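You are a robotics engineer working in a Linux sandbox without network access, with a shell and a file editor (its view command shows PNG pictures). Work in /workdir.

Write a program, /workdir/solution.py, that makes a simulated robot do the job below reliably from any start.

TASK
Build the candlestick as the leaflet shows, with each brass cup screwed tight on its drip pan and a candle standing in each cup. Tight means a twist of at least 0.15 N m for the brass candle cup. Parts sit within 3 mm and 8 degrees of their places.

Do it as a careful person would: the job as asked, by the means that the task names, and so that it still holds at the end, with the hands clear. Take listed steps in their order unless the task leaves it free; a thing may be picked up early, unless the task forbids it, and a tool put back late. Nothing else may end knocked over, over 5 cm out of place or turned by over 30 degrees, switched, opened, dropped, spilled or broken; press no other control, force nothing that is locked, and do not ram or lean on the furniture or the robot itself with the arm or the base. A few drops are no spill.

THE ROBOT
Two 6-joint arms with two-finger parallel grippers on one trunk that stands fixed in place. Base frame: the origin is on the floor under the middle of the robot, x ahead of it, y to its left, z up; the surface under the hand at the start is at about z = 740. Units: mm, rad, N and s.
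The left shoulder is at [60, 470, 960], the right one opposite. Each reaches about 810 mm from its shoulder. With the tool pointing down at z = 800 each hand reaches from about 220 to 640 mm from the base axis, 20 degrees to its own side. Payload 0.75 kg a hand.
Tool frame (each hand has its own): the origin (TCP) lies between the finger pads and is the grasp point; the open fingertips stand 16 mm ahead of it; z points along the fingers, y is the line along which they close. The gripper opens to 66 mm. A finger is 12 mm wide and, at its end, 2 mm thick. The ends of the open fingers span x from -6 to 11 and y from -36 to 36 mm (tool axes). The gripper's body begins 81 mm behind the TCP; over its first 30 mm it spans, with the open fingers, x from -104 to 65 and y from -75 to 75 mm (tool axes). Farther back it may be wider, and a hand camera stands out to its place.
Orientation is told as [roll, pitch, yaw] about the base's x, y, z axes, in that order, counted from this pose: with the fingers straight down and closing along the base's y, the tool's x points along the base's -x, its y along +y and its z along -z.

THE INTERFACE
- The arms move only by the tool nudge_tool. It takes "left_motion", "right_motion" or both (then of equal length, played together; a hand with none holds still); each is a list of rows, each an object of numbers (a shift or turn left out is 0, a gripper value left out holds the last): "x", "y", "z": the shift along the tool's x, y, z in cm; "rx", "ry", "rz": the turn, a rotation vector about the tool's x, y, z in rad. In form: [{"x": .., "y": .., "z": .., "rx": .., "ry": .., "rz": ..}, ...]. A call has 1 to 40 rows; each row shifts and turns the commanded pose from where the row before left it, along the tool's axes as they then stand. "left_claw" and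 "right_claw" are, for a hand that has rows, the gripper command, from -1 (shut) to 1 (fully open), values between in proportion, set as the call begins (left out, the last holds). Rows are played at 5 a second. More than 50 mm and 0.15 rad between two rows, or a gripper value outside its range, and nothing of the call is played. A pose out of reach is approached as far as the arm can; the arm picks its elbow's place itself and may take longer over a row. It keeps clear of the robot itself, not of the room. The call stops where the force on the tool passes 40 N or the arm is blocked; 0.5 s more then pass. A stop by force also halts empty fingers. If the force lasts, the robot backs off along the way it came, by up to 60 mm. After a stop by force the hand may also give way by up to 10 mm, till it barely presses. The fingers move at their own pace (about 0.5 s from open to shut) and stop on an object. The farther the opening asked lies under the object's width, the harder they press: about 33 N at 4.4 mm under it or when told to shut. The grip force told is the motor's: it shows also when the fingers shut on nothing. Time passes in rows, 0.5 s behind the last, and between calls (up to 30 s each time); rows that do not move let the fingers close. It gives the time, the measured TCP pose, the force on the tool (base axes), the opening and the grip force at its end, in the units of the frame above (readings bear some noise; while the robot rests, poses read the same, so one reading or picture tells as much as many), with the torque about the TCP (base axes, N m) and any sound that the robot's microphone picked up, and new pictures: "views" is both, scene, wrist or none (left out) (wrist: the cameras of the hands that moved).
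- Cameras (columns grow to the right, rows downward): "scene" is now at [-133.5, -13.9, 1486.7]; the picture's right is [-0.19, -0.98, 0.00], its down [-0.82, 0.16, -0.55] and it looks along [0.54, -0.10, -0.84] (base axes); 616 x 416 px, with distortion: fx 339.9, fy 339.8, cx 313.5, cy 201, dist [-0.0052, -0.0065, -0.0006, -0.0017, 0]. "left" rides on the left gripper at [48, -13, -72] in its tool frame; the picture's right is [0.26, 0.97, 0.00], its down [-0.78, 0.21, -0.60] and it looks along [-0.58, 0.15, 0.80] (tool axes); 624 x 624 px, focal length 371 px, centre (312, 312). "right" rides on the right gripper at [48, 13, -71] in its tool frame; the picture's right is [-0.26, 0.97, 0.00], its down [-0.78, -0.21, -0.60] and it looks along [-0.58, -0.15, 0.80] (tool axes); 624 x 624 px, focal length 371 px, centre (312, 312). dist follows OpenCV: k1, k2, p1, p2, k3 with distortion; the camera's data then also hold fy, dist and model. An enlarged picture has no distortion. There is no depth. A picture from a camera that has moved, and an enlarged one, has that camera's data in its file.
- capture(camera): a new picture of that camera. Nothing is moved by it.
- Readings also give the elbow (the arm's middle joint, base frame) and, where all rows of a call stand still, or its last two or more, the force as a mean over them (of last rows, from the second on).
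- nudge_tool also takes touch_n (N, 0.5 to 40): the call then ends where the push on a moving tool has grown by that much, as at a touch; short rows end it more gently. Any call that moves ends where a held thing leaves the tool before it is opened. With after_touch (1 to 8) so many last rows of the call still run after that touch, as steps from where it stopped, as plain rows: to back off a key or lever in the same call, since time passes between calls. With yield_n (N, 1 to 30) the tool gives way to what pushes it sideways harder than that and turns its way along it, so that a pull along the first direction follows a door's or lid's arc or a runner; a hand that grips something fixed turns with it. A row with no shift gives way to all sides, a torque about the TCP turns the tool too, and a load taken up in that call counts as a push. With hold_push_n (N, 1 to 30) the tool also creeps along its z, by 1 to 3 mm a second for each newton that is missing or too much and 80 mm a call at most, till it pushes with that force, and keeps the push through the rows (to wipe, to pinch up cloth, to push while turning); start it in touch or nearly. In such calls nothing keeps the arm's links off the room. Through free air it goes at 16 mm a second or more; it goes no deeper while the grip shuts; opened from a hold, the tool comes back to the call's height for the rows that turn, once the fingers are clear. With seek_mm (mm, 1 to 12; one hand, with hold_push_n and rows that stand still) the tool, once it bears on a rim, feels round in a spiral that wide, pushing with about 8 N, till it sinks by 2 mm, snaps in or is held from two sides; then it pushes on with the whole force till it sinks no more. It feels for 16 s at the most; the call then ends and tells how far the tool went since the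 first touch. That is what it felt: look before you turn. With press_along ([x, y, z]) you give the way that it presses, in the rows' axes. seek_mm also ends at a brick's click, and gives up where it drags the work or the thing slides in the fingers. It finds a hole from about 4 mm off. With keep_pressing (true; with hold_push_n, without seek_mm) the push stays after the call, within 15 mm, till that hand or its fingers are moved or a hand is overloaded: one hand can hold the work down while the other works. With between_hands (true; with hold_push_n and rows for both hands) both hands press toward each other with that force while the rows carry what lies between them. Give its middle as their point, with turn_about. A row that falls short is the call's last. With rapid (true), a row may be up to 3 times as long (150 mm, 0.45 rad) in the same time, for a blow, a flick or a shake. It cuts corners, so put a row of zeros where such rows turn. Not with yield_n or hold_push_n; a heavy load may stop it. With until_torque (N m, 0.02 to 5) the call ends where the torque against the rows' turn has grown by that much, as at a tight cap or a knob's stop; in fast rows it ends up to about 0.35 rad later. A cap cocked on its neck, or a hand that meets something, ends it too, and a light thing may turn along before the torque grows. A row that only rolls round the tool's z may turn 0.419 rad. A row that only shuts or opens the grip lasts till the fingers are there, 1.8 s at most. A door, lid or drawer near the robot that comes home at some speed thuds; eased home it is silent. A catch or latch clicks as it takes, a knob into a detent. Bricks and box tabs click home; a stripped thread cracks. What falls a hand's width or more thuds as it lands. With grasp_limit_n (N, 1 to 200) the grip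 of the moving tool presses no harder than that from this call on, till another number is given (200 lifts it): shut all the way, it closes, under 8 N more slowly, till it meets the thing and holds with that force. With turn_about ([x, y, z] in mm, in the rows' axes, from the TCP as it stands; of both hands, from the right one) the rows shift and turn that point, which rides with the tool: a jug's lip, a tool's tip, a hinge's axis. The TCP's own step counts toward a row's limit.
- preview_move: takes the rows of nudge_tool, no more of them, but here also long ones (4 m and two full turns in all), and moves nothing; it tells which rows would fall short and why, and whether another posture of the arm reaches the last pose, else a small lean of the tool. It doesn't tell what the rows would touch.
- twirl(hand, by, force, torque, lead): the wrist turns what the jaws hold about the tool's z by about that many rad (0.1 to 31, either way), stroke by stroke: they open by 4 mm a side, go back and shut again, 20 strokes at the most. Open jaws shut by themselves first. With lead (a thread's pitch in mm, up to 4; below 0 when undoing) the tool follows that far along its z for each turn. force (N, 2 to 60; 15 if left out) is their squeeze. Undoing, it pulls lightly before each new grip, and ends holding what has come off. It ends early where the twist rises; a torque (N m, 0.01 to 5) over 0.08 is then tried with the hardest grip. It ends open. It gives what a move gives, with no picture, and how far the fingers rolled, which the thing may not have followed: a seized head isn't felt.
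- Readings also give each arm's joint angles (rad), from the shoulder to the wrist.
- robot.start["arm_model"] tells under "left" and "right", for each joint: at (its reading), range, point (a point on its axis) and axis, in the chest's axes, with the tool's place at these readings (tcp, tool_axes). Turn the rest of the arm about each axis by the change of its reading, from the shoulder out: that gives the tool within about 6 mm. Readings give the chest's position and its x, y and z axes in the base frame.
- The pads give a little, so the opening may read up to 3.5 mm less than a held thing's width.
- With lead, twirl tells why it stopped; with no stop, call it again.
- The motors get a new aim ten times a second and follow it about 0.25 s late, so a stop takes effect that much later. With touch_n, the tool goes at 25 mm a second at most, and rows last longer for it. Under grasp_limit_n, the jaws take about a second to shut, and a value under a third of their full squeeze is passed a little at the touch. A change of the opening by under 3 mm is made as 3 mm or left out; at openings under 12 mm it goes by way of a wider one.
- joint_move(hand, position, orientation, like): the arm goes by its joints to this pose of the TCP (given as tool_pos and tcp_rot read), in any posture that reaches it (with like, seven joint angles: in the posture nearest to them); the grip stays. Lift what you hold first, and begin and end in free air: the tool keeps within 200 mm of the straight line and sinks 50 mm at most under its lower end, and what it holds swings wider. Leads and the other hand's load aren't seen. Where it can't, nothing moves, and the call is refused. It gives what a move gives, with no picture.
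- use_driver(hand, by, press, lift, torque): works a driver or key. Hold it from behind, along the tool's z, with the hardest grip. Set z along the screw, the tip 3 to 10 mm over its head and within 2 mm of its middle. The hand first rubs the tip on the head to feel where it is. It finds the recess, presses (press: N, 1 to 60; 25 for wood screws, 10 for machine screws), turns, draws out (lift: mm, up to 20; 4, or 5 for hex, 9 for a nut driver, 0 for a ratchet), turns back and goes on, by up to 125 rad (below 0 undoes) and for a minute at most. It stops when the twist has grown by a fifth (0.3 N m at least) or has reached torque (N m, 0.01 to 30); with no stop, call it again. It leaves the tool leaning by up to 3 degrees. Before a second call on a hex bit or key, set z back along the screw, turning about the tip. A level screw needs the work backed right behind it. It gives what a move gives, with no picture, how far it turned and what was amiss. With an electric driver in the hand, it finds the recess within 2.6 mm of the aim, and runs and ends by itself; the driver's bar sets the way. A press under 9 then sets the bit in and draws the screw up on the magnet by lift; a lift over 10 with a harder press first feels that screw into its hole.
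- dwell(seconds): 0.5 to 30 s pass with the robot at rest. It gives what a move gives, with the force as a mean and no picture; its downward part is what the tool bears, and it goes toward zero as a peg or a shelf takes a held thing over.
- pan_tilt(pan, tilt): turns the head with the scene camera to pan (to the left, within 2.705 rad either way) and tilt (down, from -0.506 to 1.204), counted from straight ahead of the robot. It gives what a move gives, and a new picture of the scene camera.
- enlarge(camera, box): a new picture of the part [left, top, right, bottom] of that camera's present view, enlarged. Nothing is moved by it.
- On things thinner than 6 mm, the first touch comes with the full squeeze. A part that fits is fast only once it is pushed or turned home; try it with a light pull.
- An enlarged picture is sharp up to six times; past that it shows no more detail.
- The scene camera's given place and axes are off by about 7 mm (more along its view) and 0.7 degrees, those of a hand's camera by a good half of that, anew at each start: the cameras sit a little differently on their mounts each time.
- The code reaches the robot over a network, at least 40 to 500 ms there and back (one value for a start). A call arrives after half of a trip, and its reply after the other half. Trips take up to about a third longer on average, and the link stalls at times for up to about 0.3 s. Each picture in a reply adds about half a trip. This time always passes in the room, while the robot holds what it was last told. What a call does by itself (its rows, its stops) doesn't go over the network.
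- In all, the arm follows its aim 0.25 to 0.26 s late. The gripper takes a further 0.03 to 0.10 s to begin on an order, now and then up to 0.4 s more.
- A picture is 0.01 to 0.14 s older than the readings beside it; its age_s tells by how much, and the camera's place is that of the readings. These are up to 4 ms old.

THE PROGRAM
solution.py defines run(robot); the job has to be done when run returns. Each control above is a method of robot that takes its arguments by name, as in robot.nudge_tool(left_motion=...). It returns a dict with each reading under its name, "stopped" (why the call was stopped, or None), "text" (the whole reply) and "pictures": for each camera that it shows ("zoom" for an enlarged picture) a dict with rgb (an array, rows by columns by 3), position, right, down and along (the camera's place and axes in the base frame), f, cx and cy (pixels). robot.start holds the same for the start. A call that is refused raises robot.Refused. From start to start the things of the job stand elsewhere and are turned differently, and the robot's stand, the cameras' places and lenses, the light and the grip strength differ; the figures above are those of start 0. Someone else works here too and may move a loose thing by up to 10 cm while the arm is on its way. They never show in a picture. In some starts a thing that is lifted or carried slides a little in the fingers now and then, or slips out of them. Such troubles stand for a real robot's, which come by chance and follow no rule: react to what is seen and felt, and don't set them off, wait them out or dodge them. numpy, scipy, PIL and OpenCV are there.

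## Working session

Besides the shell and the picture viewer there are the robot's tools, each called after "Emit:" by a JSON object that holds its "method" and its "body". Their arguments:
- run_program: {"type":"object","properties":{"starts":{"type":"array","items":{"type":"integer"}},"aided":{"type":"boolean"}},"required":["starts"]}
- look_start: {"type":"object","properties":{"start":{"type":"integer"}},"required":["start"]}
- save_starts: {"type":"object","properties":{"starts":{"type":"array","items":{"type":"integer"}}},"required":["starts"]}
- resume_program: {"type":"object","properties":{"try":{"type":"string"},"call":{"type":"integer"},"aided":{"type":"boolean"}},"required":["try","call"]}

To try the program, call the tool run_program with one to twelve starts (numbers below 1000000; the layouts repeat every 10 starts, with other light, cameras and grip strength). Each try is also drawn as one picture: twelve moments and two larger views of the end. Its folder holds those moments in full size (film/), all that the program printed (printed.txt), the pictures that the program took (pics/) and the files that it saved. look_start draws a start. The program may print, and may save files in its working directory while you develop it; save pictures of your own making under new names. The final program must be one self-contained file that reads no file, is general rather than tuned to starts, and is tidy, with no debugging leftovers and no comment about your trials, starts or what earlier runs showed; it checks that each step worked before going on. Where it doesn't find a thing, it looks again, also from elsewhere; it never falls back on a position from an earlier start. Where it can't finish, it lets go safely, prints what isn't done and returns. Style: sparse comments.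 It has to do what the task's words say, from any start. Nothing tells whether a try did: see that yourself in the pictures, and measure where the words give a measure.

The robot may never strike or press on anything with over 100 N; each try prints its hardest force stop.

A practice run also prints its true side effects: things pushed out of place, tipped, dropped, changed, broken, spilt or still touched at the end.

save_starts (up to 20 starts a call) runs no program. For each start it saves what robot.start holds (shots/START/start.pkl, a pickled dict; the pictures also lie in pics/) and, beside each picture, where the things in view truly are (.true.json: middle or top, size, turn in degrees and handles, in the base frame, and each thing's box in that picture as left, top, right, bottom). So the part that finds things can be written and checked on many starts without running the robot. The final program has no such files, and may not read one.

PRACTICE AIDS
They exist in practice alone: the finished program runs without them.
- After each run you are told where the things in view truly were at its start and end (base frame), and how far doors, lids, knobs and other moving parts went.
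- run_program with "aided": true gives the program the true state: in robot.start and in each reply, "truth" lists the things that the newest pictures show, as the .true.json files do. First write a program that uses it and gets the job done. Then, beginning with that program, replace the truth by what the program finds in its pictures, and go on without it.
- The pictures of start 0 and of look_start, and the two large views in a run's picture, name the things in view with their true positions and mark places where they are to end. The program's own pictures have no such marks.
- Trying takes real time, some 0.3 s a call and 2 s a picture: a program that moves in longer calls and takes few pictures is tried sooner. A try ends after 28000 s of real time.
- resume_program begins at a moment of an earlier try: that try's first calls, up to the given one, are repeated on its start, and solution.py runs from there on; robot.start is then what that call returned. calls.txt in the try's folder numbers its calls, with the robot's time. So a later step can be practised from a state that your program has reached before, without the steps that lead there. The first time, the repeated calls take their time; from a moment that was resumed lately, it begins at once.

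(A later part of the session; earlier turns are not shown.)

```bash
cd /workdir; cat dev/f_belief.py dev/g_hand.py
```

```text
# ---------------------------------------------------------------- one Kalman filter over hands, cameras and parts

def adjoint(T):
    A = np.kron(np.eye(2), T[:3, :3])
    A[:3, 3:] = np.cross(T[:3, 3], T[:3, :3].T).T
    return A


def variances(*sigmas):
    return np.diag(np.square(sigmas))


class Belief:
    def __init__(self):
        self.P, self.nodes = np.zeros((0, 0)), []

    def add(self, node, size):
        self.nodes.append(node)
        self.P = np.pad(self.P, (0, size))
        return slice(len(self.P) - size, len(self.P))

    def between(self, viewer, node):
        """Frame of the node in the viewer's, its Jacobian and its covariance."""
        T = inv(viewer.T) @ node.T
        A = node.jacobian() - adjoint(inv(T)) @ viewer.jacobian()
        return T, A, A @ self.P @ A.T

    def fuse(self, viewer, node, fit, noise, gate=np.inf):
        T, A, S = self.between(viewer, node)
        gain = np.linalg.inv(np.eye(6) + fit.H @ (S + noise))
        pull = gain @ (fit.H @ untwist(inv(T) @ fit.T) + fit.v)
        if pull @ (S + noise) @ pull > gate:
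            return False
        PA = self.P @ A.T
        for n in self.nodes:
            n.correct(PA[n.at] @ pull)
        self.P -= PA @ gain @ fit.H @ PA.T
        self.P = (self.P + self.P.T) / 2
        return True


class Node:
    """A frame told in its parent's, or in the base frame."""

    def __init__(self, belief, parent, local, cov):
        self.belief, self.at = belief, belief.add(self, 6)
        self.put(parent, local, cov)

    def put(self, parent, local, cov):
        self.parent, self.local = parent, local
        self.belief.P[self.at] = self.belief.P[:, self.at] = 0
        self.loosen(cov)

    def loosen(self, cov):
        self.belief.P[self.at, self.at] += cov

    def forget(self, keep, cov):
        """Lets an error that wanders with the posture decay towards zero."""
        self.local = twist(keep * untwist(self.local))
        self.belief.P[self.at] *= keep
        self.belief.P[:, self.at] *= keep
        self.loosen((1 - keep ** 2) * cov)

    def correct(self, d):
        self.local = self.local @ twist(d)

    @property
    def T(self):
        return self.local if self.parent is None else self.parent.T @ self.local

    def jacobian(self):
        J = np.zeros((6, len(self.belief.P))) if self.parent is None else adjoint(inv(self.local)) @ self.parent.jacobian()
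        J[:, self.at] += np.eye(6)
        return J


class Linkage:
    """An arm whose joints' zeros and whose shoulder lie a little off."""

    def __init__(self, belief, hand):
        self.belief, self.hand, self.at = belief, hand, belief.add(self, 9)
        self.q, self.bias = np.zeros(6), np.zeros(9)
        belief.P[self.at, self.at] = variances(0.02, 0.006, 0.008, 0.05, 0.03, 0.05, 4, 4, 3)

    def correct(self, d):
        self.bias = self.bias + d

    def pose(self, q):
        T = forward(self.hand, q + self.bias[:6])
        T[..., :3, 3] += self.bias[6:]
        return T

    def solve(self, T):
        return backward(self.hand, frames(T[..., :3, 3] - self.bias[6:], T[..., :3, :3])) - self.bias[:6]

    @property
    def T(self):
        return self.pose(self.q)

    def jacobian(self):
        J, T = np.zeros((6, len(self.belief.P))), self.T
        D = inv(T) @ self.pose(self.q + 1e-6 * np.eye(6))
        J[:, self.at] = np.c_[np.c_[D[:, :3, 3], D[:, 2, 1], D[:, 0, 2], D[:, 1, 0]].T / 1e-6, np.r_[T[:3, :3].T, np.zeros((3, 3))]]
        return J


class Part(Node):
    """A part: on the table (no parent), in a hand, or on the candlestick."""

    def __init__(self, belief, kind):
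        super().__init__(belief, None, np.eye(4), np.zeros((6, 6)))
        self.kind, self.known, self.mounted = kind, False, False
        self.turn_known = self.vague = False

    def lay(self, T, shift, turn):
        self.put(None, T, in_own_axes(T, (shift, shift, 0.15, 0.003, 0.003, turn if self.kind.symmetry or rest_of(T) == LYING else 0.003)))
        self.known, self.mounted = True, False

    @property
    def spheres(self):
        return spheres_at(self.kind, self.T)

    @property
    def middle(self):
        return apply(self.T, self.kind.shape.middle)


def model_noise(view, shape, T):
    """What a fit may be off by, because the shape is known only so well."""
    sight = T[:3, :3].T @ apply(T, shape.middle)
    error = shape.roughness + 0.3 * norm(sight) / view.f
    depth = np.r_[sight * error / shape.radius, 0, 0, 0]
    return variances(*[error] * 3, *[1.5 * error / shape.radius] * 3) + np.outer(depth, depth)

# ---------------------------------------------------------------- moving a hand

class Trouble(Exception):
    """A step did not go as planned."""


SLACK = variances(0.3, 0.3, 0.3, 0.0012, 0.0012, 0.0012)


class Hand:
    """Plays joint paths as rows, with the joints' friction fed forward."""

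    def __init__(self, robot, belief, name):
        self.robot, self.name, self.held, self.strength = robot, name, None, STRENGTH
        self.linkage = Linkage(belief, name)
        self.flange = Node(belief, self.linkage, frame((2.7, 0, 0)), variances(1.5, 1.5, 1.5, 0.005, 0.005, 0.005))
        self.tool = Node(belief, self.flange, np.eye(4), SLACK)
        self.command = read_pose(robot.start, name)
        mount = inv(self.command @ self.flange.local) @ View.of(robot.start["pictures"][name]).T
        self.camera = Node(belief, self.tool, mount, variances(5, 5, 7, 0.006, 0.006, 0.006))
        self.side, self.trim, self.opening = np.zeros(6, int), np.zeros(6), 66.0
        self.read(robot.start)

    def read(self, reply):
        self.reply, self.width = reply, reply[self.name + "_gripper_width"]
        q = backward(self.name, read_pose(reply, self.name))
        self.tool.forget(np.exp(-norm(q - self.q) / 0.6), SLACK)
        self.linkage.q = q

    @property
    def q(self):
        return self.linkage.q

    @property
    def T(self):
        return self.tool.T

    def pose(self, q):
        return self.linkage.pose(q) @ self.flange.local @ self.tool.local

    def solve(self, T):
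        return self.linkage.solve(T @ inv(self.flange.local @ self.tool.local))

    def lead(self, q, side):
        """How far the command has to lead each joint while it goes up (side 1) or down (side 0)."""
        reach = UPPER * np.cos(q[1]) + FORE * np.cos(q[1] + q[2])
        leads = np.array([[-2.3, -3 - 0.085 * reach, -13.5, -2.5, -4, -3], [2.3, 1.5, 1.5, 2.5, 1, 3]]) / 1000
        return leads[side, np.arange(6)] + self.trim

    def timed(self, path, pace):
        """The joint path cut into rows, eased at both ends."""
        path = np.vstack([self.q] + list(path))
        dense = np.vstack([np.linspace(a, b, int(np.abs(b - a).max() / 0.05) + 2) for a, b in zip(path, path[1:])])
        T = forward(self.name, dense)
        turn = np.linalg.norm(np.diff(T[:, :3, :3], axis=0), axis=(1, 2)) / np.sqrt(2)
        effort = np.maximum(np.linalg.norm(np.diff(T[:, :3, 3], axis=0), axis=1) / 42, turn / 0.135)
        effort = np.maximum(effort, np.abs(np.diff(dense, axis=0)).max(1) / 0.17) / pace
        if self.held:
            reserve = np.maximum(self.strength + 0.04 - strain(dense[1:], self.held.kind.mass), 0.03)
            effort = np.maximum(effort, -2 * np.diff(dense[:, 1]) / reserve)
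        total = np.r_[0, np.cumsum(effort + 1e-9)]
        steps = np.ones(int(total[-1] + 0.8) + 1)
        steps[0] *= 0.6
        steps[-1] *= 0.3
        at = np.cumsum(steps) * total[-1] / steps.sum()
        return np.stack([np.interp(at, total, dense[:, j]) for j in range(6)], 1)

    def rows_to(self, T):
        move = untwist(inv(self.command) @ T)
        count, rows, start = int(max(norm(move[:3]) / 49, norm(move[3:]) / 0.148)) + 1, [], self.command
        for k in range(1, count + 1):
            following = blend(start, T, k / count)
            d = untwist(inv(self.command) @ following) * [0.1, 0.1, 0.1, 1, 1, 1]
            rows.append(dict(zip(("x", "y", "z", "rx", "ry", "rz"), map(float, d))))
            self.command = following
        return rows

    def play(self, rows, opening=None, look=False, **options):
        self.opening = self.opening if opening is None else float(np.clip(opening, 0, 66))
        for first in range(0, len(rows), 40):
            views = {"views": "wrist"} if look and first + 40 >= len(rows) else {}
            self.read(self.robot.nudge_tool(**{self.name + "_motion": rows[first:first + 40],
                                               self.name + "_claw": self.opening / 33 - 1}, **views, **options))
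            if self.reply["stopped"]:
                self.command = read_pose(self.reply, self.name)
                break
        return self.reply["stopped"]

    def follow(self, path, pace=1.0, opening=None, look=False, free=True):
        """Goes through the joint path; in free air, what is missed at its end trims the leads."""
        u, last, moved, rows = backward(self.name, self.command), self.q, np.zeros(6, bool), []
        for q in self.timed(path, pace):
            going = np.abs(q - last) > 4e-4
            self.side, last = np.where(going, q > last, self.side), np.where(going, q, last)
            moved |= going
            rows += self.rows_to(forward(self.name, np.where(moved, q + self.lead(q, self.side), u)))
        stopped = self.play(rows + [{"z": 0.0}] * (2 if look else 1), opening, look)
        miss = q - self.q
        if stopped:
            raise Trouble("the %s hand was stopped: %s" % (self.name, stopped))
        if free:
            self.trim += moved * np.clip(miss, -0.03, 0.03)

    def line(self, A, B):
        """Joint path of a straight move of the tool."""
        count = int(max(norm(B[:3, 3] - A[:3, 3]) / 12, norm(rot_log(A[:3, :3].T @ B[:3, :3])) / 0.08)) + 1
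        return self.solve(np.array([blend(A, B, k / count) for k in range(1, count + 1)]))

    def go(self, T, pace=0.5, **options):
        path = self.line(self.T, T)
        if leeway(path).min() < -0.12:
            raise Trouble("a move is beyond the %s hand's reach" % self.name)
        self.follow(path, pace, **options)

    def grip(self, opening, look=False):
        self.play([{"z": 0.0}] * 3, opening, look)
        return self.width

    def ease(self):
        """Takes back the part of the command that presses on something."""
        self.play(self.rows_to(forward(self.name, self.q + self.lead(self.q, self.side))) + [{"z": 0.0}])

    def step(self, dq, look=False):
        """A short move of the joints, on top of the present command."""
        side = np.where(np.abs(dq) > 3e-4, dq > 0, self.side)
        u = backward(self.name, self.command) + dq + self.lead(self.q, side) - self.lead(self.q, self.side)
        if side[1] > self.side[1]:
            u[1] = min(u[1], self.q[1] + dq[1] + 0.008)
        self.side = side
        start, end = self.command, forward(self.name, u)
        rows = self.rows_to(blend(start, end, 0.6)) + self.rows_to(end)
        if self.play(rows + [{"z": 0.0}], look=look):
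            raise Trouble("the %s hand was stopped: %s" % (self.name, self.reply["stopped"]))

    def descent(self, point, down, sideways):
        """The joint step that lowers a point of the tool and shifts it; the big joints are not reversed for a little."""
        dq = self.solve(shifted(self.T, -down * UP)) - self.q
        J = ((self.pose(self.q + 1e-5 * np.eye(6)) - self.T) @ np.r_[point, 1])[:, :3].T / 1e-5
        weights = np.array([0.2, 0, 0, 1, 1, 0])
        for j in (1, 2):
            if (dq[j] > 0) != self.side[j] and abs(J[2, j] * dq[j]) < 0.45 * down:
                dq[3 - j] += np.clip(dq[j] * J[2, j] / J[2, 3 - j], -0.005, 0.005)
                dq[j] = 0
                break
        miss, J = sideways[:2] - J[:2] @ dq, J[:2] * weights
        return dq + np.clip(J.T @ np.linalg.solve(J @ J.T + 100 * np.eye(2), miss) * weights, -0.02, 0.02)

    def sink(self, point, target, stride=3.5, within=None, give=6.0):
        """Lowers a point of the tool to the target in short steps, steering if `within` is given; false if it is held up."""
        lag = 0.0
        for _ in range(int((apply(self.T, point) - target)[2] / stride) + 5):
            miss = target - apply(self.T, point)
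            if miss[2] > -0.8 and (within is None or norm(miss[:2]) < within):
                break
            down = -miss[2] / np.ceil((-miss[2] - 0.79) / stride) if miss[2] <= -0.8 else 0.0
            self.step(self.descent(point, down, miss * (0.8 if within else 0)))
            lag = max(0.0, lag + down + (apply(self.T, point) - target)[2] + miss[2])
            if lag > give:
                return False
        return True

    def roll(self, angle, pace=1.0, rest=0, **options):
        """Turns the last joint alone."""
        count = int(abs(angle) / (0.41 * pace)) + 1
        self.command = self.command @ frame(R=rot_z(angle))
        self.side[5] = angle > 0
        self.play([{"rz": float(angle / count)}] * count + [{"z": 0.0}] * rest, **options)

    def felt_twist(self):
        return -float(np.dot(self.reply[self.name + "_wrist_torque"], read_pose(self.reply, self.name)[:3, 2]))
```

```bash
cd /workdir; cat dev/h_plan.py dev/i_eyes.py
```

```text
# ---------------------------------------------------------------- room around the gripper

# Boxes in the tool frame: x from, x to, half width (for the fingers: beyond their inner face), z from, z to, whether it widens backwards.
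FINGERS = np.array([(-5, 5, 1.5, -40, 16, 1), (-31, 21, 32, -80, -40, 0)])
BODY = np.array([(-33, 30, 76, -106, -78, 0), (-108, -30, 28, -140, -95, 0), (26, 64, 30, -100, -64, 0), (-42, 42, 42, -245, -100, 0)])
PLATFORM_FRONT, PLATFORM_TOP = 160.0, 845.0
NOTHING = np.zeros((0, 4))


def box_gap(G, boxes, spheres):
    """For each tool frame, the least distance between the boxes and the spheres."""
    low, high = G[:, :3, 3].min(0) - (260, 260, 90), G[:, :3, 3].max(0) + (260, 260, 300)
    spheres = spheres[((spheres[:, :3] > low) & (spheres[:, :3] < high)).all(1)].astype(np.float32)
    if not len(spheres):
        return np.full(len(G), 99.0)
    G = G.astype(np.float32)
    x, y, z = (G[:, :3, :3].transpose(0, 2, 1) @ (spheres[:, :3].T - G[:, :3, 3:])).transpose(1, 0, 2)
    y, least = np.abs(y), np.float32(1e6)
    for x0, x1, half, z0, z1, widens in boxes.astype(np.float32):
        level = np.clip(z, z0, z1)
        if widens:
            x0, x1, half = x0 - 0.346 * (z1 - level), x1 + 0.209 * (z1 - level), half + 0.407 * (z1 - level)
        least = np.minimum(least, ((x - np.clip(x, x0, x1)) ** 2 + np.maximum(y - half, 0) ** 2) * (1 - 0.14 * widens) + (z - level) ** 2)
    return (np.sqrt(least) - spheres[:, 3]).min(1).astype(float)


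def room(hand, q, opening, spheres, between=NOTHING, load=NOTHING):
    """Least clearance at each posture; `between` may lie between the fingers, `load` rides in the tool frame."""
    G = hand.pose(q)
    boxes = np.vstack([FINGERS + (0, 0, opening / 2, 0, 0, 0), BODY])
    X = G[:, :3, :3] @ np.vstack([grid(b[:2], (-b[2], b[2]), b[3:5]) for b in boxes[1:]]).T + G[:, :3, 3:]
    gaps = [box_gap(G, boxes, spheres), box_gap(G, BODY, between), 1.5 * (X[:, 2].min(1) - TABLE),
            np.maximum(X[:, 0] - PLATFORM_FRONT, X[:, 2] - PLATFORM_TOP).min(1)]
    elbow, wrist, _ = links(hand.name, q + hand.linkage.bias[:6])
    tall = np.vstack([spheres, between])
    tall = tall[tall[:, 2] + tall[:, 3] > min(wrist[:, 2].min(), elbow[:, 2].min()) - 80]
    if len(tall):
        along, offset = (elbow - wrist)[:, None] / FORE, tall[:, :3] - wrist[:, None]
        offset = offset - along * np.clip((offset * along).sum(2, keepdims=True), 0, FORE)
        gaps.append((np.linalg.norm(offset, axis=2) - tall[:, 3] - 45).min(1))
    if len(load):
        for_each = [np.c_[apply(T, load[:, :3]), load[:, 3]] for T in G]
        gaps.append([min(gap(L, spheres[np.abs(spheres[:, :3] - L[0, :3]).max(1) < 190]), (L[:, 2] - L[:, 3]).min() - TABLE + 8) for L in for_each])
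    return np.min(gaps, 0)


def raised(hand, T, level):
    """The tool frame lifted to that height, and drawn in where the arm is too short."""
    T = shifted(T, UP * max(level - T[2, 3], 0))
    w = T[:3, 3] - WRIST * T[:3, 2] - SHOULDER[hand.name]
    excess = norm(w[:2]) - np.sqrt(max(592 ** 2 - w[2] ** 2, 1e4))
    return shifted(T, -max(excess, 0) * unit(w * (1, 1, 0))) if T[2, 3] <= level + 1 else T


def route(hand, goal, opening, spheres, load=NOTHING):
    """The lowest joint path to the goal that keeps clear of the spheres."""
    start, end, best = hand.T, hand.solve(goal), (-1e9, None)
    for level in (0, 835, 865, 900, 940, 990, 1050, 1110):
        if 0 < level < min(start[2, 3], goal[2, 3]) + 5:
            continue
        up = hand.line(start, raised(hand, start, level)) if level else [hand.q]
        down = hand.line(goal, raised(hand, goal, level))[::-1] if level else [end]
        path = np.vstack([hand.q, up, np.linspace(up[-1], down[0], int(np.abs(up[-1] - down[0]).max() / 0.035) + 2), down, end])
        X = hand.pose(path)[:, :3, 3]
        gaps = room(hand, path, opening, spheres, load=load)
        needed = np.minimum.reduce([np.full(len(X), 20.0), gaps[0] - 2 + 0.25 * np.linalg.norm(X - X[0], axis=1),
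                                    gaps[-1] - 2 + 0.25 * np.linalg.norm(X - X[-1], axis=1)])
        spare = min((gaps - needed).min(), 200 * (leeway(path).min() - min(leeway(path[[0, -1]]).min(), 0) + 0.06))
        if spare >= 0:
            return path
        best = max(best, (spare, path), key=lambda b: b[0])
    if best[0] < -9:
        raise Trouble("no free way for the %s hand" % hand.name)
    return best[1]


class Ground:
    """Where the table is bare, and spheres over whatever else stands on it, from the scene camera's view."""
    STEP = 14.0

    def __init__(self, view, colours, bodies):
        covered = view.silhouette(bodies)
        bare = cv2.morphologyEx(colours.bare.astype(np.uint8), cv2.MORPH_OPEN, np.ones((3, 3), np.uint8))
        _, labels, sizes, _ = cv2.connectedComponentsWithStats(bare, connectivity=4)
        self.top = np.zeros_like(bare)
        cv2.fillConvexPoly(self.top, cv2.convexHull(cv2.findNonZero(np.uint8(labels == 1 + sizes[1:, 4].argmax()))), 1)
        near = cv2.dilate(covered, np.ones((7, 7), np.uint8)) | cv2.dilate(covered, np.ones((41, 41), np.uint8)) & ~colours.coloured
        inner = cv2.erode(self.top, np.ones((13, 13), np.uint8)) > 0
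        clutter = (near == 0) & (bare == 0) & (inner | colours.coloured & (colours.light > 0.6))
        rims = cv2.morphologyEx(np.log(colours.light + 0.1), cv2.MORPH_GRADIENT, np.ones((3, 3), np.uint8)) > 0.12
        rims &= (cv2.erode(self.top, np.ones((21, 21), np.uint8)) > 0) & (cv2.dilate(covered, np.ones((61, 61), np.uint8)) == 0)
        rims &= cv2.dilate(np.uint8(clutter & (colours.coloured | (colours.light < 0.3))), np.ones((15, 15), np.uint8)) == 0
        clutter |= cv2.morphologyEx(np.uint8(rims), cv2.MORPH_CLOSE, np.ones((45, 45), np.uint8)) > 0
        clutter = cv2.morphologyEx(np.uint8(clutter), cv2.MORPH_OPEN, np.ones((5, 5), np.uint8))
        self.clutter = cv2.morphologyEx(clutter, cv2.MORPH_CLOSE, np.ones((9, 9), np.uint8))
        self.view = View(self.top[..., None], view.f, *view.c, view.T)
        self.cells = np.stack(np.meshgrid(*[np.arange(a, b, self.STEP) for a, b in BENCH.T], [TABLE], indexing="ij"), -1)[:, :, 0]
        self.refresh(view.T)

    def marked(self, mask, X):
        uv = np.clip(np.round(self.view.project(X)).astype(int), 0, (self.view.w - 1, self.view.h - 1))
        return mask[uv[..., 1], uv[..., 0]] > 0

    def refresh(self, camera):
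        self.view.T = camera
        above = self.cells[:, :, None] + UP * np.array([2, 8, 14, 21, 28, 35])[:, None]
        height = 7 * np.cumprod(self.marked(self.clutter, above), 2).sum(2)
        self.spheres = balls(self.cells[height > 0] + UP * (height[height > 0, None] - 7), 7)

    def block(self, X):
        cv2.circle(self.clutter, tuple(int(c) for c in self.view.project(X * (1, 1, 0) + UP * (TABLE + 5))), 22, 1, -1)

    def carries(self, X, radius):
        rim = X[..., None, :] * (1, 1, 0) + ring(radius, TABLE, 12)
        return (self.marked(self.top, rim) & on_bench(rim)).all(-1)


# ---------------------------------------------------------------- grasps

Grasp = namedtuple("Grasp", "G height width opening mass")


class Grasps:
    """Tool frames in the part's own frame; grasps of one family differ only by a turn that leaves the part the same."""

    def __init__(self, kind, spins, leans, heights, ahead, width, margin, roll=0.0):
        self.width, self.opening, self.mass = width, min(width + margin, 66), kind.mass
        table = grid(spins, sorted({s * lean for lean in leans for s in (1, -1)}), heights)
        R = turns(2, np.radians(table[:, 0])) @ turns(1, np.radians(table[:, 1])) @ DOWNWARD @ rot_z(roll)
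        G = frames(UP * table[:, 2:] - ahead * R[..., 2], R)
        clear = box_gap(G, BODY, kind.spheres) > 5
        self.G, self.table = G[clear], table[clear]

    def __getitem__(self, i):
        return Grasp(self.G[i], self.table[i, 2], self.width, self.opening, self.mass)

    @lru_cache(None)
    def families(self, symmetry):
        keys = np.c_[self.table[:, 0] % (360 / symmetry) if symmetry else 0 * self.table[:, 0], self.table[:, 1:]]
        return np.unique(keys, axis=0, return_inverse=True)[1].ravel()


@lru_cache(None)
def grasp_sets(kind, rest):
    """The usual grasps, then those for far or cramped places."""
    height, ahead, width, spins = kind.grip
    if kind is FOOT:
        return [Grasps(kind, spins, (20, 28, 36, 44, 50), (60, 75, 90), ahead, width, 26)]
    if rest == UPRIGHT:
        fine = np.arange(0, 360, 7.5) if len(spins) > 8 else np.add.outer(spins, (-7, 0, 7)).ravel()
        heights = (height, height + {CANDLE: 8, CUP: 4, SPACER: 5}.get(kind, 0))
        return [Grasps(kind, spins, (0, 10, 20, 28, 36, 44, 50, 56), [height], ahead, width, 17),
                Grasps(kind, fine, (0, 6, 12, 18, 24, 29) + tuple(range(33, 61, 3)), set(heights), ahead, width, 10)]
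    if rest == UPSIDE_DOWN:
        return [Grasps(kind, spins, (124, 130, 136), [kind.height / 2], ahead, width, 17)]
    spins, ahead = spins if kind.symmetry == 2 else ROUND, max(ahead, 21.3 - kind.side)
    sets = [Grasps(kind, spins, (44, 50, 56, 62, 75, 90, 105, 120), [height], ahead, width, 17),
            Grasps(kind, spins, range(48, 140, 6), (0.7 * height, height, 1.17 * height), ahead, width, 9)]
    if kind in (CUP, SPACER):
        sets.append(Grasps(kind, range(0, 360, 6), [90], [kind.height / 2], ahead, kind.height, 12, np.pi / 2))
    return sets


def rate(hand, G, grasp, spheres, hover, between=NOTHING, wanted=True, lenience=0.0, lifting=True):
    """Cost of working at each tool frame, coming from `hover` away; infinite where it can't be done."""
    cost = np.full(len(G), np.inf)
    tilt = np.arccos(np.clip(-G[:, 2, 2], -1, 1))
    tips = G[:, 2, 3] - TABLE - np.abs(G[:, 2, :3]) @ (5, grasp.opening / 2, 16) + 2 * lenience
    index = np.flatnonzero(wanted & (tilt < 1.1 + lenience) & (np.abs(G[:, 2, 1]) < 0.2 + 0.05 * lenience) & (tips > 1))
    G, tilt = G[index], tilt[index]
    q, above = hand.solve(G), hand.solve(frames(G[:, :3, 3] + np.broadcast_to(hover, (len(cost), 3))[index], G[:, :3, :3]))
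    spare, excess = np.minimum(leeway(q), leeway(above)) + 0.012 * lenience, lifting * strain(q, grasp.mass) - hand.strength
    ok = (spare > 0) & (np.abs(q - above).max(1) < 0.8 + lenience) & (excess < 0)
    if ok.any():
        gaps = room(hand, np.vstack([q[ok], above[ok]]), grasp.opening, spheres, between).reshape(2, -1).min(0) + 2 * lenience
        glance = np.arccos(np.clip(0.58 * G[ok, 2, 0] - 0.8 * G[ok, 2, 2], -1, 1))
        cost[index[ok]] = np.where(gaps > min(0.26 * (grasp.opening - grasp.width), 4.5), (tilt[ok] / 0.7) ** 2 + 0.04 / (spare[ok] + 0.03)
                                   + 2 * np.maximum(glance - 0.65, 0) ** 2 + (10 / np.maximum(gaps, 2)) ** 1.5
                                   + 30 * np.maximum(excess[ok] + 0.05, 0), np.inf)
    return cost


def overload(hand, G, grasp):
    """How much nearer to the shoulder the part should be, for the arm to lift it with ease."""
    excess = strain(hand.solve(G), grasp.mass) - hand.strength
    return np.where(excess > -0.025, (excess + 0.05) / STRAIN_PER_MM, 0)


def best_pair(first, second, families):
    """The cheapest two grasps of one family: their cost and their indices."""
    least = np.full(families.max() + 1, np.inf)
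    np.minimum.at(least, families, second)
    i = (first + least[families]).argmin()
    return first[i] + least[families[i]], i, np.where(families == families[i], second, np.inf).argmin()

# ---------------------------------------------------------------- keeping track of the parts

class Eyes:
    """Holds the belief about the parts and feeds it from the cameras."""

    def __init__(self, robot):
        self.robot, self.belief = robot, Belief()
        self.hands = [Hand(robot, self.belief, name) for name in HANDS]
        self.parts = [Part(self.belief, kind) for kind in KINDS for _ in range(kind.count)]
        self.slots = make_slots()
        self.foot = self.slots[0].part = self.parts[0]
        self.scene = self.ground = None
        self.missed, self.doubtful, self.begun = [], False, False

    def of_kind(self, kind):
        return [p for p in self.parts if p.kind is kind]

    def lost(self):
        return [p for p in self.parts if not p.known and p.kind.grip]

    def lose(self, part, how):
        part.known = False
        self.missed.append((part.kind, part.T))
        raise Trouble("the %s %s" % (part.kind.name, how))

    def obstacles(self, *but):
        return np.vstack([self.ground.spheres] + [p.spheres for p in self.parts if p.known and p not in but])

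    def bodies(self, viewer, *but):
        camera = inv(viewer.T)
        bodies = [(p.kind.shape, camera @ p.T) for p in self.parts if p.known and p not in but]
        for hand in self.hands:
            if viewer is hand.camera:
                bodies += [(blades(hand.width), camera @ hand.T), (roots(hand.width), camera @ hand.T)]
        return [(shape, T) for shape, T in bodies if shape.stuff == BLACK or apply(T, shape.middle)[2] > 10]

    def overview(self):
        """The whole work area, stitched from enlarged pictures of the scene camera."""
        if self.scene is None:
            self.wide = View.of(self.robot.pan_tilt(pan=0.0, tilt=0.88)["pictures"]["scene"])
            self.scene = Node(self.belief, None, self.wide.T, variances(8, 8, 14, 0.014, 0.014, 0.014))
        wide, pics = self.wide, []
        for near, far in ((BENCH[0, 0] - 15, 470), (440, BENCH[1, 0] + 50)):
            uv = wide.project([(x, y, TABLE) for x in (near, far) for y in BENCH[:, 1]])
            low, high = np.maximum(uv.min(0), 0), np.minimum(uv.max(0), (wide.w, wide.h))
            edges = np.linspace(low[0], high[0], 4)
            for left, right in zip(edges, edges[1:]):
                box = [max(int(left) - 3, 0), int(low[1]), min(int(right) + 3, wide.w), int(high[1])]
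                pics.append(self.robot.enlarge(camera="scene", box=box)["pictures"]["zoom"])
        view = View.stitched(pics, 1100)
        view.T = self.scene.T
        return view

    def map_ground(self, view, colours):
        leaflet = self.parts[-1]
        self.wide.T = self.scene.T
        leaflet.lay(leaflet_in(self.wide), 10, 0.02)
        self.measure(view, self.scene, leaflet, least=0.3)
        self.ground = Ground(view, colours, self.bodies(self.scene))

    def picture(self, hand):
        pic = hand.reply.get("pictures", {}).pop(hand.name, None) or self.robot.capture(camera=hand.name)["pictures"][hand.name]
        view = View.of(pic)
        view.T = hand.camera.T
        return view

    def adopt(self, view, viewer, anyhow=False, region=BENCH, colours=None):
        """Looks in the picture for the parts whose place is not known, resting as usual or anyhow."""
        lost = self.lost() + [p for p in self.of_kind(RACK) if not (p.known or anyhow)]
        wanted = {p.kind: (sum(o.kind is p.kind for o in lost), rests_of(p.kind, anyhow)) for p in lost}
        fingers = [b for b in self.bodies(viewer) if b[0].stuff == BLACK]
        phantoms = [(kind, T) for kind, T in self.missed if sum(k is kind and norm((F - T)[:3, 3]) < 8 for k, F in self.missed) == 2]
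        known = [(p.kind, p.T) for p in self.parts if p.known and (self.foot.known or not p.mounted)]
        cluttered = lambda X: self.begun and self.ground.marked(self.ground.clutter, X)
        for sighting in detect(view, wanted, known + phantoms, fingers, region, colours, cluttered) if lost else ():
            part = next(p for p in self.of_kind(sighting.kind) if not p.known)
            part.lay(sighting.T, 40, 0.3)
            part.turn_known, part.vague = False, anyhow and viewer is self.scene
            self.belief.fuse(viewer, part, sighting.fit, model_noise(view, part.kind.shape, sighting.fit.T))
        view.T = viewer.T

    def blur(self, view, shape, T, S):
        """How far off in pixels the outline may be, as a whole and at its ends."""
        sight = T[:3, :3].T @ apply(T, shape.middle)
        J = (np.eye(3) - np.outer(unit(sight), unit(sight))) @ np.c_[np.eye(3), np.cross(np.eye(3), shape.middle).T]
        ends = shape.radius * np.sqrt(np.trace(S[3:, 3:]) + unit(sight) @ S[:3, :3] @ unit(sight) / norm(sight) ** 2)
        return np.sqrt(np.linalg.eigvalsh(J @ S @ J.T)[-1]) * view.f / norm(sight), ends * view.f / norm(sight)

    def measure(self, view, viewer, part, doubt=None, least=0.5):
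        """Fits the part where it is expected, give or take `doubt`; tells the fit, and believes a good one."""
        shape = part.kind.shape
        T, _, S = self.belief.between(viewer, part)
        hiding = overlapping(view, shape, T, self.bodies(viewer, part))
        noise, extra = model_noise(view, shape, T), np.zeros((6, 6)) if doubt is None else doubt
        whole, ends = self.blur(view, shape, T, S + extra)
        reach = float(np.clip(3 + ends, 4, 9))
        fitted = lambda start, cov: fit_edges(view, [(shape, np.eye(4))], start, np.linalg.inv(cov + noise), hiding,
                                              min(3 * whole, 70) if whole > 1.7 else 0, (reach, 0.7 * reach, 3, 2))
        fit = fitted(T, S + extra)
        if part.kind.symmetry == 4 and not part.mounted and view.f > 1.6 * norm(T[:3, 3]):
            unsure = part is self.foot and not part.turn_known and self.slots[2].part is None
            if unsure or part is not self.foot and fit.share < 0.9:
                loose = extra + variances(0, 0, 0, 0, 0, 0.2)
                turned = max((fitted(T @ frame(R=rot_z(a)), S + loose) for a in (0, 0.26, -0.26, 0.52, -0.52, 0.78)), key=lambda f: f.share)
                if unsure or turned.share > fit.share + 0.06:
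                    fit, extra, part.turn_known = turned, loose, turned.share >= least
        if fit.share >= least and fit.count >= 18:
            part.loosen(extra)
            fit.believed = self.belief.fuse(viewer, part, fit, noise, 40)
        view.T = viewer.T
        return fit

    def in_view(self, view, farthest):
        camera, seen = inv(view.T), []
        for p in self.parts:
            P = apply(camera, p.middle)
            if p.known and p.kind is not LEAFLET and P[2] > 20 and norm(P) < farthest + p.kind.shape.radius:
                if view.inside(view.pixel(P), -0.5 * p.kind.shape.radius * view.f / P[2]):
                    seen.append((norm(P) - p.kind.shape.radius, p))
        return [p for _, p in sorted(seen, key=lambda s: s[0])]

    def orient(self, view, viewer):
        """Puts the camera right by all loose parts at once, while its own place is too vague for single fits."""
        parts = [p for p in self.in_view(view, 520) if p.parent is None]
        if not parts:
            return
        anchor = min(parts, key=lambda p: norm(view.project(p.middle) - view.c))
        T, _, S = self.belief.between(viewer, anchor)
        whole, _ = self.blur(view, anchor.kind.shape, T, S)
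        if whole > 7 and len(parts) > 2:
            group = [(p.kind.shape, inv(anchor.T) @ p.T) for p in parts]
            fingers = [b for b in self.bodies(viewer) if b[0].stuff == BLACK]
            fit = max((fit_edges(view, group, frame(R=rot_z(roll)) @ T, np.linalg.inv(S + variances(2, 2, 2, 0.01, 0.01, 0.01)), fingers,
                                 min(3 * whole, 75), (14, 10, 7, 5, 4, 3)) for roll in (0, -0.05, 0.05)), key=lambda f: f.count)
            if fit.share > 0.25:
                self.belief.fuse(viewer, anchor, fit, variances(2, 2, 2, 0.008, 0.008, 0.008))
                view.T = viewer.T

    def look(self, hand, *sought):
        """Updates what the hand's camera sees; true if all the sought parts are found."""
        view = self.picture(hand)
        self.orient(view, hand.camera)
        others = [p for p in self.in_view(view, 380) if p not in sought and p is not hand.held][:7]
        fits = {p: self.measure(view, hand.camera, p, least=0.5 if p in sought else 0.6) for p in list(sought) + others}
        for part in sought:
            for shift, turn in ((2, 0.06), (6, 0.2)):
                if not fits[part].believed or fits[part].share < 0.7:
                    rocks = part.kind is CUP and rest_of(part.T) == LYING
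                    lean, rise = (turn, shift) if part.parent else (turn, shift / 3) if rocks else (0.003, 0.2)
                    doubt = in_own_axes(part.local, (shift, shift, rise, lean, lean, turn))
                    again = self.measure(view, hand.camera, part, doubt, max(0.55, fits[part].share + 0.1))
                    fits[part] = again if again.believed else fits[part]
        self.view, self.fits = view, fits
        return all(fits[p].believed for p in sought)

    def look_for(self, hand, part):
        """Looks at a part on the table; where it is not as expected, or was seen only from afar, it is sought afresh."""
        seen = self.look(hand, part)
        if (not seen or part.vague) and not (part is self.foot and self.slots[1].part):
            before, X = part.T, part.middle
            part.known = False
            self.adopt(self.view, hand.camera, True, np.clip([X[:2] - 140, X[:2] + 140], *BENCH))
            if seen and not part.known:
                part.known = True
            elif part.known and part is self.foot:
                self.keep_turn(before)
            seen, part.vague = part.known, False
        return seen

    def keep_turn(self, T):
        """Of the foot's four like turns, takes the one nearest to T."""
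        quarter = np.pi / 2 * np.round(heading(self.foot.T[:3, :3].T @ T[:3, 0]) / (np.pi / 2))
        if quarter and self.foot.known:
            self.foot.lay(self.foot.T @ frame(R=rot_z(quarter)), 2.0, 0.05)

    def find_candlestick(self, view, colours):
        """Looks for the foot with all that is on it as one thing, within a quarter turn of where it was."""
        base = frame(self.foot.T[:3, 3], rot_z(np.pi / 2))
        built = [(p.kind, inv(base) @ p.T) for p in self.parts if p.mounted or p is self.foot]
        shape = Shape([(apply(T, kind.shape.V[a:b]), stuff) for kind, T in built for a, b, stuff in kind.shape.pieces])
        whole = Kind("candlestick", shape, [spheres_at(*b) for b in built], 2, None)
        for sighting in detect(view, {whole: (1, [UPRIGHT])}, [], (), base[:2, 3] + [[-130], [130]], colours):
            move = untwist(inv(base) @ sighting.T)
            if norm(move[:2]) > 4 or abs(move[5]) > 0.04:
                self.foot.lay(sighting.T @ inv(base) @ self.foot.T, 3.0, 0.03)

    def check_fingers(self, hand, view):
        """Finds where the camera sits on the hand from the fingers' outline."""
        T = inv(hand.camera.local)
        fit = max((fit_edges(view, [(blades(hand.width), np.eye(4))], shifted(T, (0, 0, dz)), spread(8, 8, 8, 0.005, 0.005, 0.005),
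                             [(roots(hand.width), shifted(T, (0, 0, dz)))], 40, (16, 10, 6, 4, 3, 2)) for dz in (-10, -3, 4, 11)),
                  key=lambda f: f.share)
        good = fit.share > 0.75 and self.belief.fuse(hand.camera, hand.tool, fit, variances(0.2, 0.2, 0.3, 0.002, 0.002, 0.002))
        view.T = hand.camera.T
        return good
```

```bash
cd /workdir; cat dev/j_skills.py
```

```text
# ---------------------------------------------------------------- picking up, setting down, fitting on

class Slot:
    """A place on the candlestick: on which part, where on it, and how far above it a part first meets its guide."""

    def __init__(self, kind, carrier, local, entry):
        self.kind, self.carrier, self.local, self.entry, self.part, self.done = kind, carrier, local, entry, None, False

    def planned(self, site):
        return site if self.carrier is None else self.carrier.planned(site) @ self.local

    @property
    def T(self):
        return self.carrier.part.T @ self.local

    def seated(self):
        error = inv(self.local) @ self.part.local
        return abs(error[2, 3]) < 3 and norm(error[:2, 3]) < 4 and error[2, 2] > np.cos(0.13)


PAN_FLOOR, CUP_FLOOR = 3.0, 11.9
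STROKE, TIGHT = 2.7, 0.26
PLAY = {BALL: (0.4, 0.4, 0.3, 0.01, 0.01, 0.06), SPACER: (0.4, 0.4, 0.4, 0.015, 0.015, 0.06),
        LONG: (0.4, 0.4, 0.4, 0.015, 0.015, 0.06), SHORT: (0.4, 0.4, 0.5, 0.015, 0.015, 0.06),
        PAN: (0.5, 0.5, 0.3, 0.015, 0.015, 0.003), CUP: (0.3, 0.3, 0.5, 0.01, 0.01, 0.003), CANDLE: (1, 1, 1.5, 0.03, 0.03, 0.003)}


def make_slots():
    """The leaflet's places in its order, the foot first."""
    slots, z = [Slot(FOOT, None, np.eye(4), 0)], POST_BASE
    for kind, thickness, turn in ((BALL, 40, 0), (LONG, LONG.hub, 0), (SPACER, 34, 0), (SHORT, SHORT.hub, np.pi / 2)):
        slots.append(Slot(kind, slots[0], frame(UP * z, rot_z(turn)), POST_TOP - z))
        z += thickness
    studs = [(arm, (s * arm.kind.reach, 0, arm.kind.seat), arm.kind.stud) for arm in (slots[2], slots[4]) for s in (1, -1)]
    studs.append((slots[4], (0, 0, SHORT.hub), POST_TOP - z))
    cups = [Slot(CUP, arm, frame(at + UP * PAN_FLOOR), length - PAN_FLOOR) for arm, at, length in studs]
    return (slots + [Slot(PAN, arm, frame(at), length) for arm, at, length in studs] + cups
            + [Slot(CANDLE, cup, frame(UP * CUP_FLOOR), CUP.height - CUP_FLOOR) for cup in cups])


def hover_over(kind, G, T):
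    """Where the open fingers wait before they go down round a part, from the grasp."""
    if kind is FOOT:
        return -42 * G[..., :3, 2] * (1, 1, 0) / np.linalg.norm(G[..., :2, 2], axis=-1, keepdims=True) + 14 * UP
    top = (spheres_at(kind, T) @ (0, 0, 1, 1)).max()
    return UP * np.maximum(top + 32 - G[..., 2, 3], 42)[..., None]


def flat_gaps(X, spheres):
    """Distance seen from above between points and spheres."""
    return np.linalg.norm(X[..., None, :2] - spheres[:, :2], axis=-1) - spheres[:, 3]


def slideway(hand, part, spheres):
    """The shift that brings a part on the table 1 mm nearer to the shoulder, and how many of those are free."""
    own, inward, ways = part.spheres, unit((SHOULDER[hand.name] - part.middle) * (1, 1, 0)), []
    spheres = np.vstack([spheres[flat_gaps(part.middle, spheres) < 300], [0, 0, 0, 1]])
    for turn in (0, 0.35, -0.35, 0.7, -0.7):
        way = rot_z(turn) @ inward / np.cos(turn)
        gaps = (flat_gaps(own[:, :3] + np.arange(0, 111, 10)[:, None, None] * way, spheres).min(2) - own[:, 3]).min(1)
        ways.append((way, 10 * np.cumprod(gaps[1:] > min(10, gaps[0] - 1)).sum()))
    return max(ways, key=lambda w: w[1])


class Skills(Eyes):
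    def __init__(self, robot):
        super().__init__(robot)
        self.parked = set()

    def parking(self, hand):
        side = np.sign(SHOULDER[hand.name][1])
        return frame((280, side * 500, 1060), rot_z(side * 0.13) @ DOWNWARD)

    def park(self, hand):
        if hand.name not in self.parked:
            self.travel(hand, self.parking(hand), alone=False)
            self.parked.add(hand.name)

    def travel(self, hand, goal, opening=None, look=False, alone=True):
        for other in self.hands if alone else ():
            if other is not hand:
                self.park(other)
        self.parked.discard(hand.name)
        load = spheres_at(hand.held.kind, hand.held.local) if hand.held else NOTHING
        path = route(hand, goal, hand.width if hand.held else max(hand.width, opening or 0), self.obstacles(hand.held), load)
        hand.follow(path, 0.8 if hand.held else 1.0, opening, look)

    def pick(self, hand, part, grasp):
        """Takes the part and lifts it; false if it turns out to lie otherwise than planned."""
        planned = part.T
        hover = hover_over(part.kind, planned @ grasp.G, planned)
        self.travel(hand, shifted(planned @ grasp.G, hover), grasp.opening, look=True)
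        if not self.look_for(hand, part):
            self.lose(part, "is not where it was")
        change, G, spheres = untwist(inv(planned) @ part.T), part.T @ grasp.G, self.obstacles(part)
        if norm(change[:3]) > 8 or norm(change[3:]) > 0.17 or rate(hand, G[None], grasp, spheres, hover, lenience=1, lifting=False) > 99:
            return False
        slide = overload(hand, G, grasp)
        if slide:
            way, free = slideway(hand, part, spheres)
            slide = way * min(slide, free)
        if norm((hand.T[:3, 3] - hover - G[:3, 3])[:2]) > 4:
            hand.go(shifted(G, 0.8 * hover))
        held_at = apply(inv(grasp.G), UP * grasp.height)
        if grasp.opening < grasp.width + 13:
            hand.go(shifted(G, 0.55 * hover))
            hand.sink(held_at, apply(G, held_at) + 0.4 * hover, 4.5, 0.9)
        else:
            hand.go(shifted(G, 9 * UP))
        hand.sink(held_at, apply(G, held_at), 4.5, 0.9)
        if not -4 < hand.grip(0) - grasp.width < 2.5:
            hand.grip(grasp.opening)
            part.loosen(in_own_axes(part.T, (4, 4, 0, 0, 0, 0.1 * bool(part.kind.symmetry))))
            part.turn_known = False
            raise Trouble("the fingers did not shut on the %s" % part.kind.name)
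        local, hand.origin = inv(hand.T) @ part.T, shifted(part.T, slide)
        local[1, 3] -= apply(local, UP * grasp.height)[1]
        part.put(hand.tool, local, in_own_axes(local, (1.0, 0.3, 1.0, 0.012, 0.035, 0.03)))
        hand.held, hand.grasp, hand.unloaded = part, grasp, hand.trim.copy()
        if np.any(slide):
            hand.go(shifted(hand.T, slide), 0.2, free=False)
        if part.kind is not FOOT:
            level = hand.T[2, 3]
            hand.go(shifted(hand.T, 30 * UP))
            if hand.T[2, 3] < level + 8:
                hand.strength -= 0.03
                raise Trouble("the %s hand does not lift the %s" % (hand.name, part.kind.name))
        return True

    def feel_hold(self, hand):
        part = hand.held
        if hand.width < hand.grasp.width - 6:
            part.put(None, part.T, np.zeros((6, 6)))
            hand.held, hand.trim = None, hand.unloaded
            self.lose(part, "slipped out of the fingers")

    def check_hold(self, hand, *sought):
        self.feel_hold(hand)
        hand.held.loosen(in_own_axes(hand.held.local, (0.3, 0.05, 0.3, 0.003, 0.015, 0.003)))
        return self.look(hand, hand.held, *sought)

    def let_go(self, hand, opening=None):
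        part, T = hand.held, hand.held.T
        hand.grip(opening or hand.grasp.opening - 1)
        hand.held, hand.trim = None, hand.unloaded
        return part, T

    def set_down(self, hand, goal):
        part = hand.held
        self.travel(hand, shifted(goal @ inv(part.local), 24 * UP), look=True)
        self.check_hold(hand)
        G = goal @ inv(part.local)
        hand.go(shifted(G, 8 * UP))
        if not hand.sink(np.zeros(3), G[:3, 3] + (0.5 if rest_of(goal) == LYING else -1.0) * UP, give=4):
            if hand.T[2, 3] > G[2, 3] + 5 and goal is not hand.origin:
                self.ground.block(goal[:3, 3])
                raise Trouble("something lies where the %s was to go" % part.kind.name)
            hand.ease()
        self.leave(hand)

    def leave(self, hand):
        """Opens the fingers on a part that stands on the table, and sees that it does."""
        part, T = self.let_go(hand)
        G = hand.T
        part.lay(rested(part.kind, T), 1.5, 0.04)
        hand.go(shifted(G, hover_over(part.kind, G, part.T)), look=True)
        if not self.look_for(hand, part):
            self.lose(part, "did not stay where it was put")

    def retreat(self, hand):
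        """Lifts the hand, and what it holds, clear of whatever is right under it."""
        low = hand.held.spheres if hand.held else balls([hand.T[:3, 3]], 16)
        below = self.around(hand.held.T if hand.held else hand.T, hand.held)[1]
        lift = (below @ (0, 0, 1, 1)).max(initial=TABLE + 20) + 15 - (low @ (0, 0, 1, -1)).min()
        if lift > 0:
            hand.go(raised(hand, hand.T, hand.T[2, 3] + lift))

    def around(self, T, *but):
        """The obstacles apart from those on the axis of T, and those on it."""
        spheres = self.obstacles(*but)
        on_axis = np.linalg.norm(spheres[:, :2] - T[:2, 3], axis=1) < 23
        return spheres[~on_axis], spheres[on_axis]

    def shake(self, how=1.0):
        """Allows for what a touch may have done to the candlestick."""
        self.foot.loosen(variances(0.4, 0.4, 0, 0, 0, 0.008) * how ** 2)
        for slot in self.slots[1:]:
            if slot.part is not None and slot.kind is not CUP:
                sigmas = np.array(PLAY[slot.kind]) / 2
                sigmas[5] *= how if slot.kind.symmetry == 2 else 1
                slot.part.loosen(variances(*sigmas))

    def check_candlestick(self):
        """Makes sure that the last look has shown the candlestick, and its arms above all, where they should be."""
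        built = [fit for p, fit in self.fits.items() if p.mounted or p is self.foot]
        arms = [fit for p, fit in self.fits.items() if p.mounted and p.kind not in (BALL, SPACER)]
        points = sum(fit.points for fit in arms)
        if not any(fit.believed for fit in built) or points > 60 and sum(fit.count for fit in arms) < 0.45 * points:
            self.doubtful = True
            raise Trouble("the candlestick is not where it was")

    def line_up(self, hand, slot, spin):
        """Brings the held part just over its guide; gives the tool frame for each height of the part over its place."""
        part, carrier = hand.held, slot.carrier.part
        at = lambda lift: slot.T @ frame(UP * lift, spin) @ inv(part.local)
        over = at(slot.entry + 22)
        spheres, between = self.around(slot.T, part)
        for back in (34, 20, 0):
            aside = shifted(over, -back * unit(over[:3, 0] * (1, 1, 0)))
            q = hand.solve(aside[None])
            if leeway(q)[0] > 0.01 and room(hand, q, hand.width, spheres, between, spheres_at(part.kind, part.local))[0] > 8:
                break
        self.travel(hand, aside, look=True)
        self.check_hold(hand, carrier)
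        self.check_candlestick()
        if not self.fits[part].believed:
            raise Trouble("the %s is not seen in the fingers" % part.kind.name)
        hand.go(at(slot.entry + 21))
        hand.go(at(slot.entry + 12), look=True)
        self.check_hold(hand, carrier)
        hand.sink(part.local[:3, 3], apply(slot.T, UP * (slot.entry + 2)), within=0.45)
        return at

    def height_over(self, part, slot):
        return apply(inv(slot.T), part.T[:3, 3])[2]

    def fit_on(self, hand, slot, spin):
        """Lowers the held part over its post or stud, or into its cup, and lets go."""
        part = hand.held
        for _ in range(4):
            at = self.line_up(hand, slot, spin)
            _, between = self.around(slot.T, part)
            lowest = next(lift for lift in np.arange(-2.0, 200, 2) if box_gap(at(lift)[None], BODY, between)[0] > 5)
            guided = max(slot.entry - (27 if slot.entry > 25 else 6), lowest)
            hand.sink(part.local[:3, 3], apply(slot.T, UP * guided), within=1.5)
            stuck = self.height_over(part, slot) > max(guided, 0) + 2.5
            if not stuck:
                hand.sink(part.local[:3, 3], apply(slot.T, UP * lowest), 14 if guided > 25 else 4, give=4)
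                stuck = self.height_over(part, slot) > max(lowest, 0) + 3.5
            self.shake()
            if not stuck:
                break
            hand.go(at(slot.entry + 22))
        else:
            raise Trouble("the %s would not go on" % part.kind.name)
        self.let_go(hand)
        self.mount(part, slot, spin)
        self.settle(hand, slot)

    def mount(self, part, slot, spin):
        part.put(slot.carrier.part, slot.local @ frame(R=spin), variances(*PLAY[part.kind]))
        part.known, part.mounted, slot.part = True, True, part

    def unmount(self, slot):
        part, slot.part, slot.done = slot.part, None, False
        part.put(None, part.T, np.zeros((6, 6)))
        part.mounted = False
        return part

    def settle(self, hand, slot):
        """Draws the open hand back and sees that the part sits in its place."""
        part, G = slot.part, hand.T
        top = max((s[2] + s[3] for s in self.around(slot.T)[1]))
        hand.go(shifted(G, 22 * UP), look=True)
        seen = self.look(hand, part) or self.fits[part].points < 30
        hand.go(raised(hand, G, max(top + 30, G[2, 3] + 30)))
        slot.done = seen and slot.seated()
        if not slot.done:
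            raise Trouble("the %s does not sit in its place" % part.kind.name)

    def screw_on(self, hand, slot, spin):
        """Sets the cup on its stud and gives it the first turn without letting go."""
        part = hand.held
        q = hand.solve(slot.T @ frame(UP * (slot.entry + 10), spin) @ inv(part.local))
        spin = rot_z(q[5] + STROKE) @ spin
        for _ in range(4):
            at = self.line_up(hand, slot, spin)
            hand.sink(part.local[:3, 3], apply(slot.T, UP * 3.5), 2.5, within=1.2, give=3)
            self.shake()
            hand.roll(STROKE - hand.q[5], 0.7, look=True)
            if self.check_hold(hand) and self.height_over(part, slot) < slot.entry - 3.3:
                break
            hand.roll(-STROKE - hand.q[5])
            hand.go(at(slot.entry + 22))
        else:
            raise Trouble("the cup would not go on its stud")
        self.let_go(hand, 36)
        self.mount(part, slot, np.eye(3))
        part.local = shifted(part.local, 3.5 * UP)
        self.tighten(hand, slot)

    def tighten(self, hand, slot):
        """Turns the cup stroke by stroke, with the open fingers round it, until the wrist feels it tight."""
        part, axis = slot.part, -hand.flange.local[:3, 3]
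        for _ in range(10):
            hand.roll(-STROKE - hand.q[5], look=True)
            self.shake()
            part.loosen(variances(0, 0, 0.8, 0, 0, 0))
            if not self.look(hand, part):
                self.doubtful = True
                raise Trouble("the cup is not seen on its stud")
            target = apply(part.T, UP * (CUP.grip[0] + CUP.grip[1]))
            if not -12 < (target - apply(hand.T, axis))[2] < 4:
                hand.go(shifted(hand.T, target + 4 * UP - apply(hand.T, axis)))
            hand.sink(axis, target, within=1.2)
            if not -3 < hand.grip(0) - CUP.grip[2] < 2:
                hand.grip(44)
                raise Trouble("the fingers did not shut on the cup")
            felt = self.stroke(hand, axis)
            hand.grip(36)
            if felt > 0.85 * TIGHT:
                break
        else:
            raise Trouble("the cup does not come tight")
        self.shake(2.5)
        self.mount(part, slot, np.eye(3))
        self.settle(hand, slot)

    def stroke(self, hand, axis):
        """Gives the most twist felt. Near the seat it goes in small steps, as pads that slip would push the cup aside."""
        start, felt, small, loaded = apply(hand.T, axis), 0.0, 0, 0
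        for _ in range(24):
            if felt > TIGHT or loaded > 8 or hand.q[5] > STROKE - 0.05 or norm((apply(hand.T, axis) - start)[:2]) > 7:
                break
            if small > 0 or felt > 0.13:
                hand.roll(0.12, rest=2)
                small, loaded = small - 1, loaded + (felt > 0.13)
            else:
                hand.roll(STROKE - hand.q[5], 0.5, until_torque=0.08)
                small = 4
            felt = max(felt, hand.felt_twist())
        return felt
```

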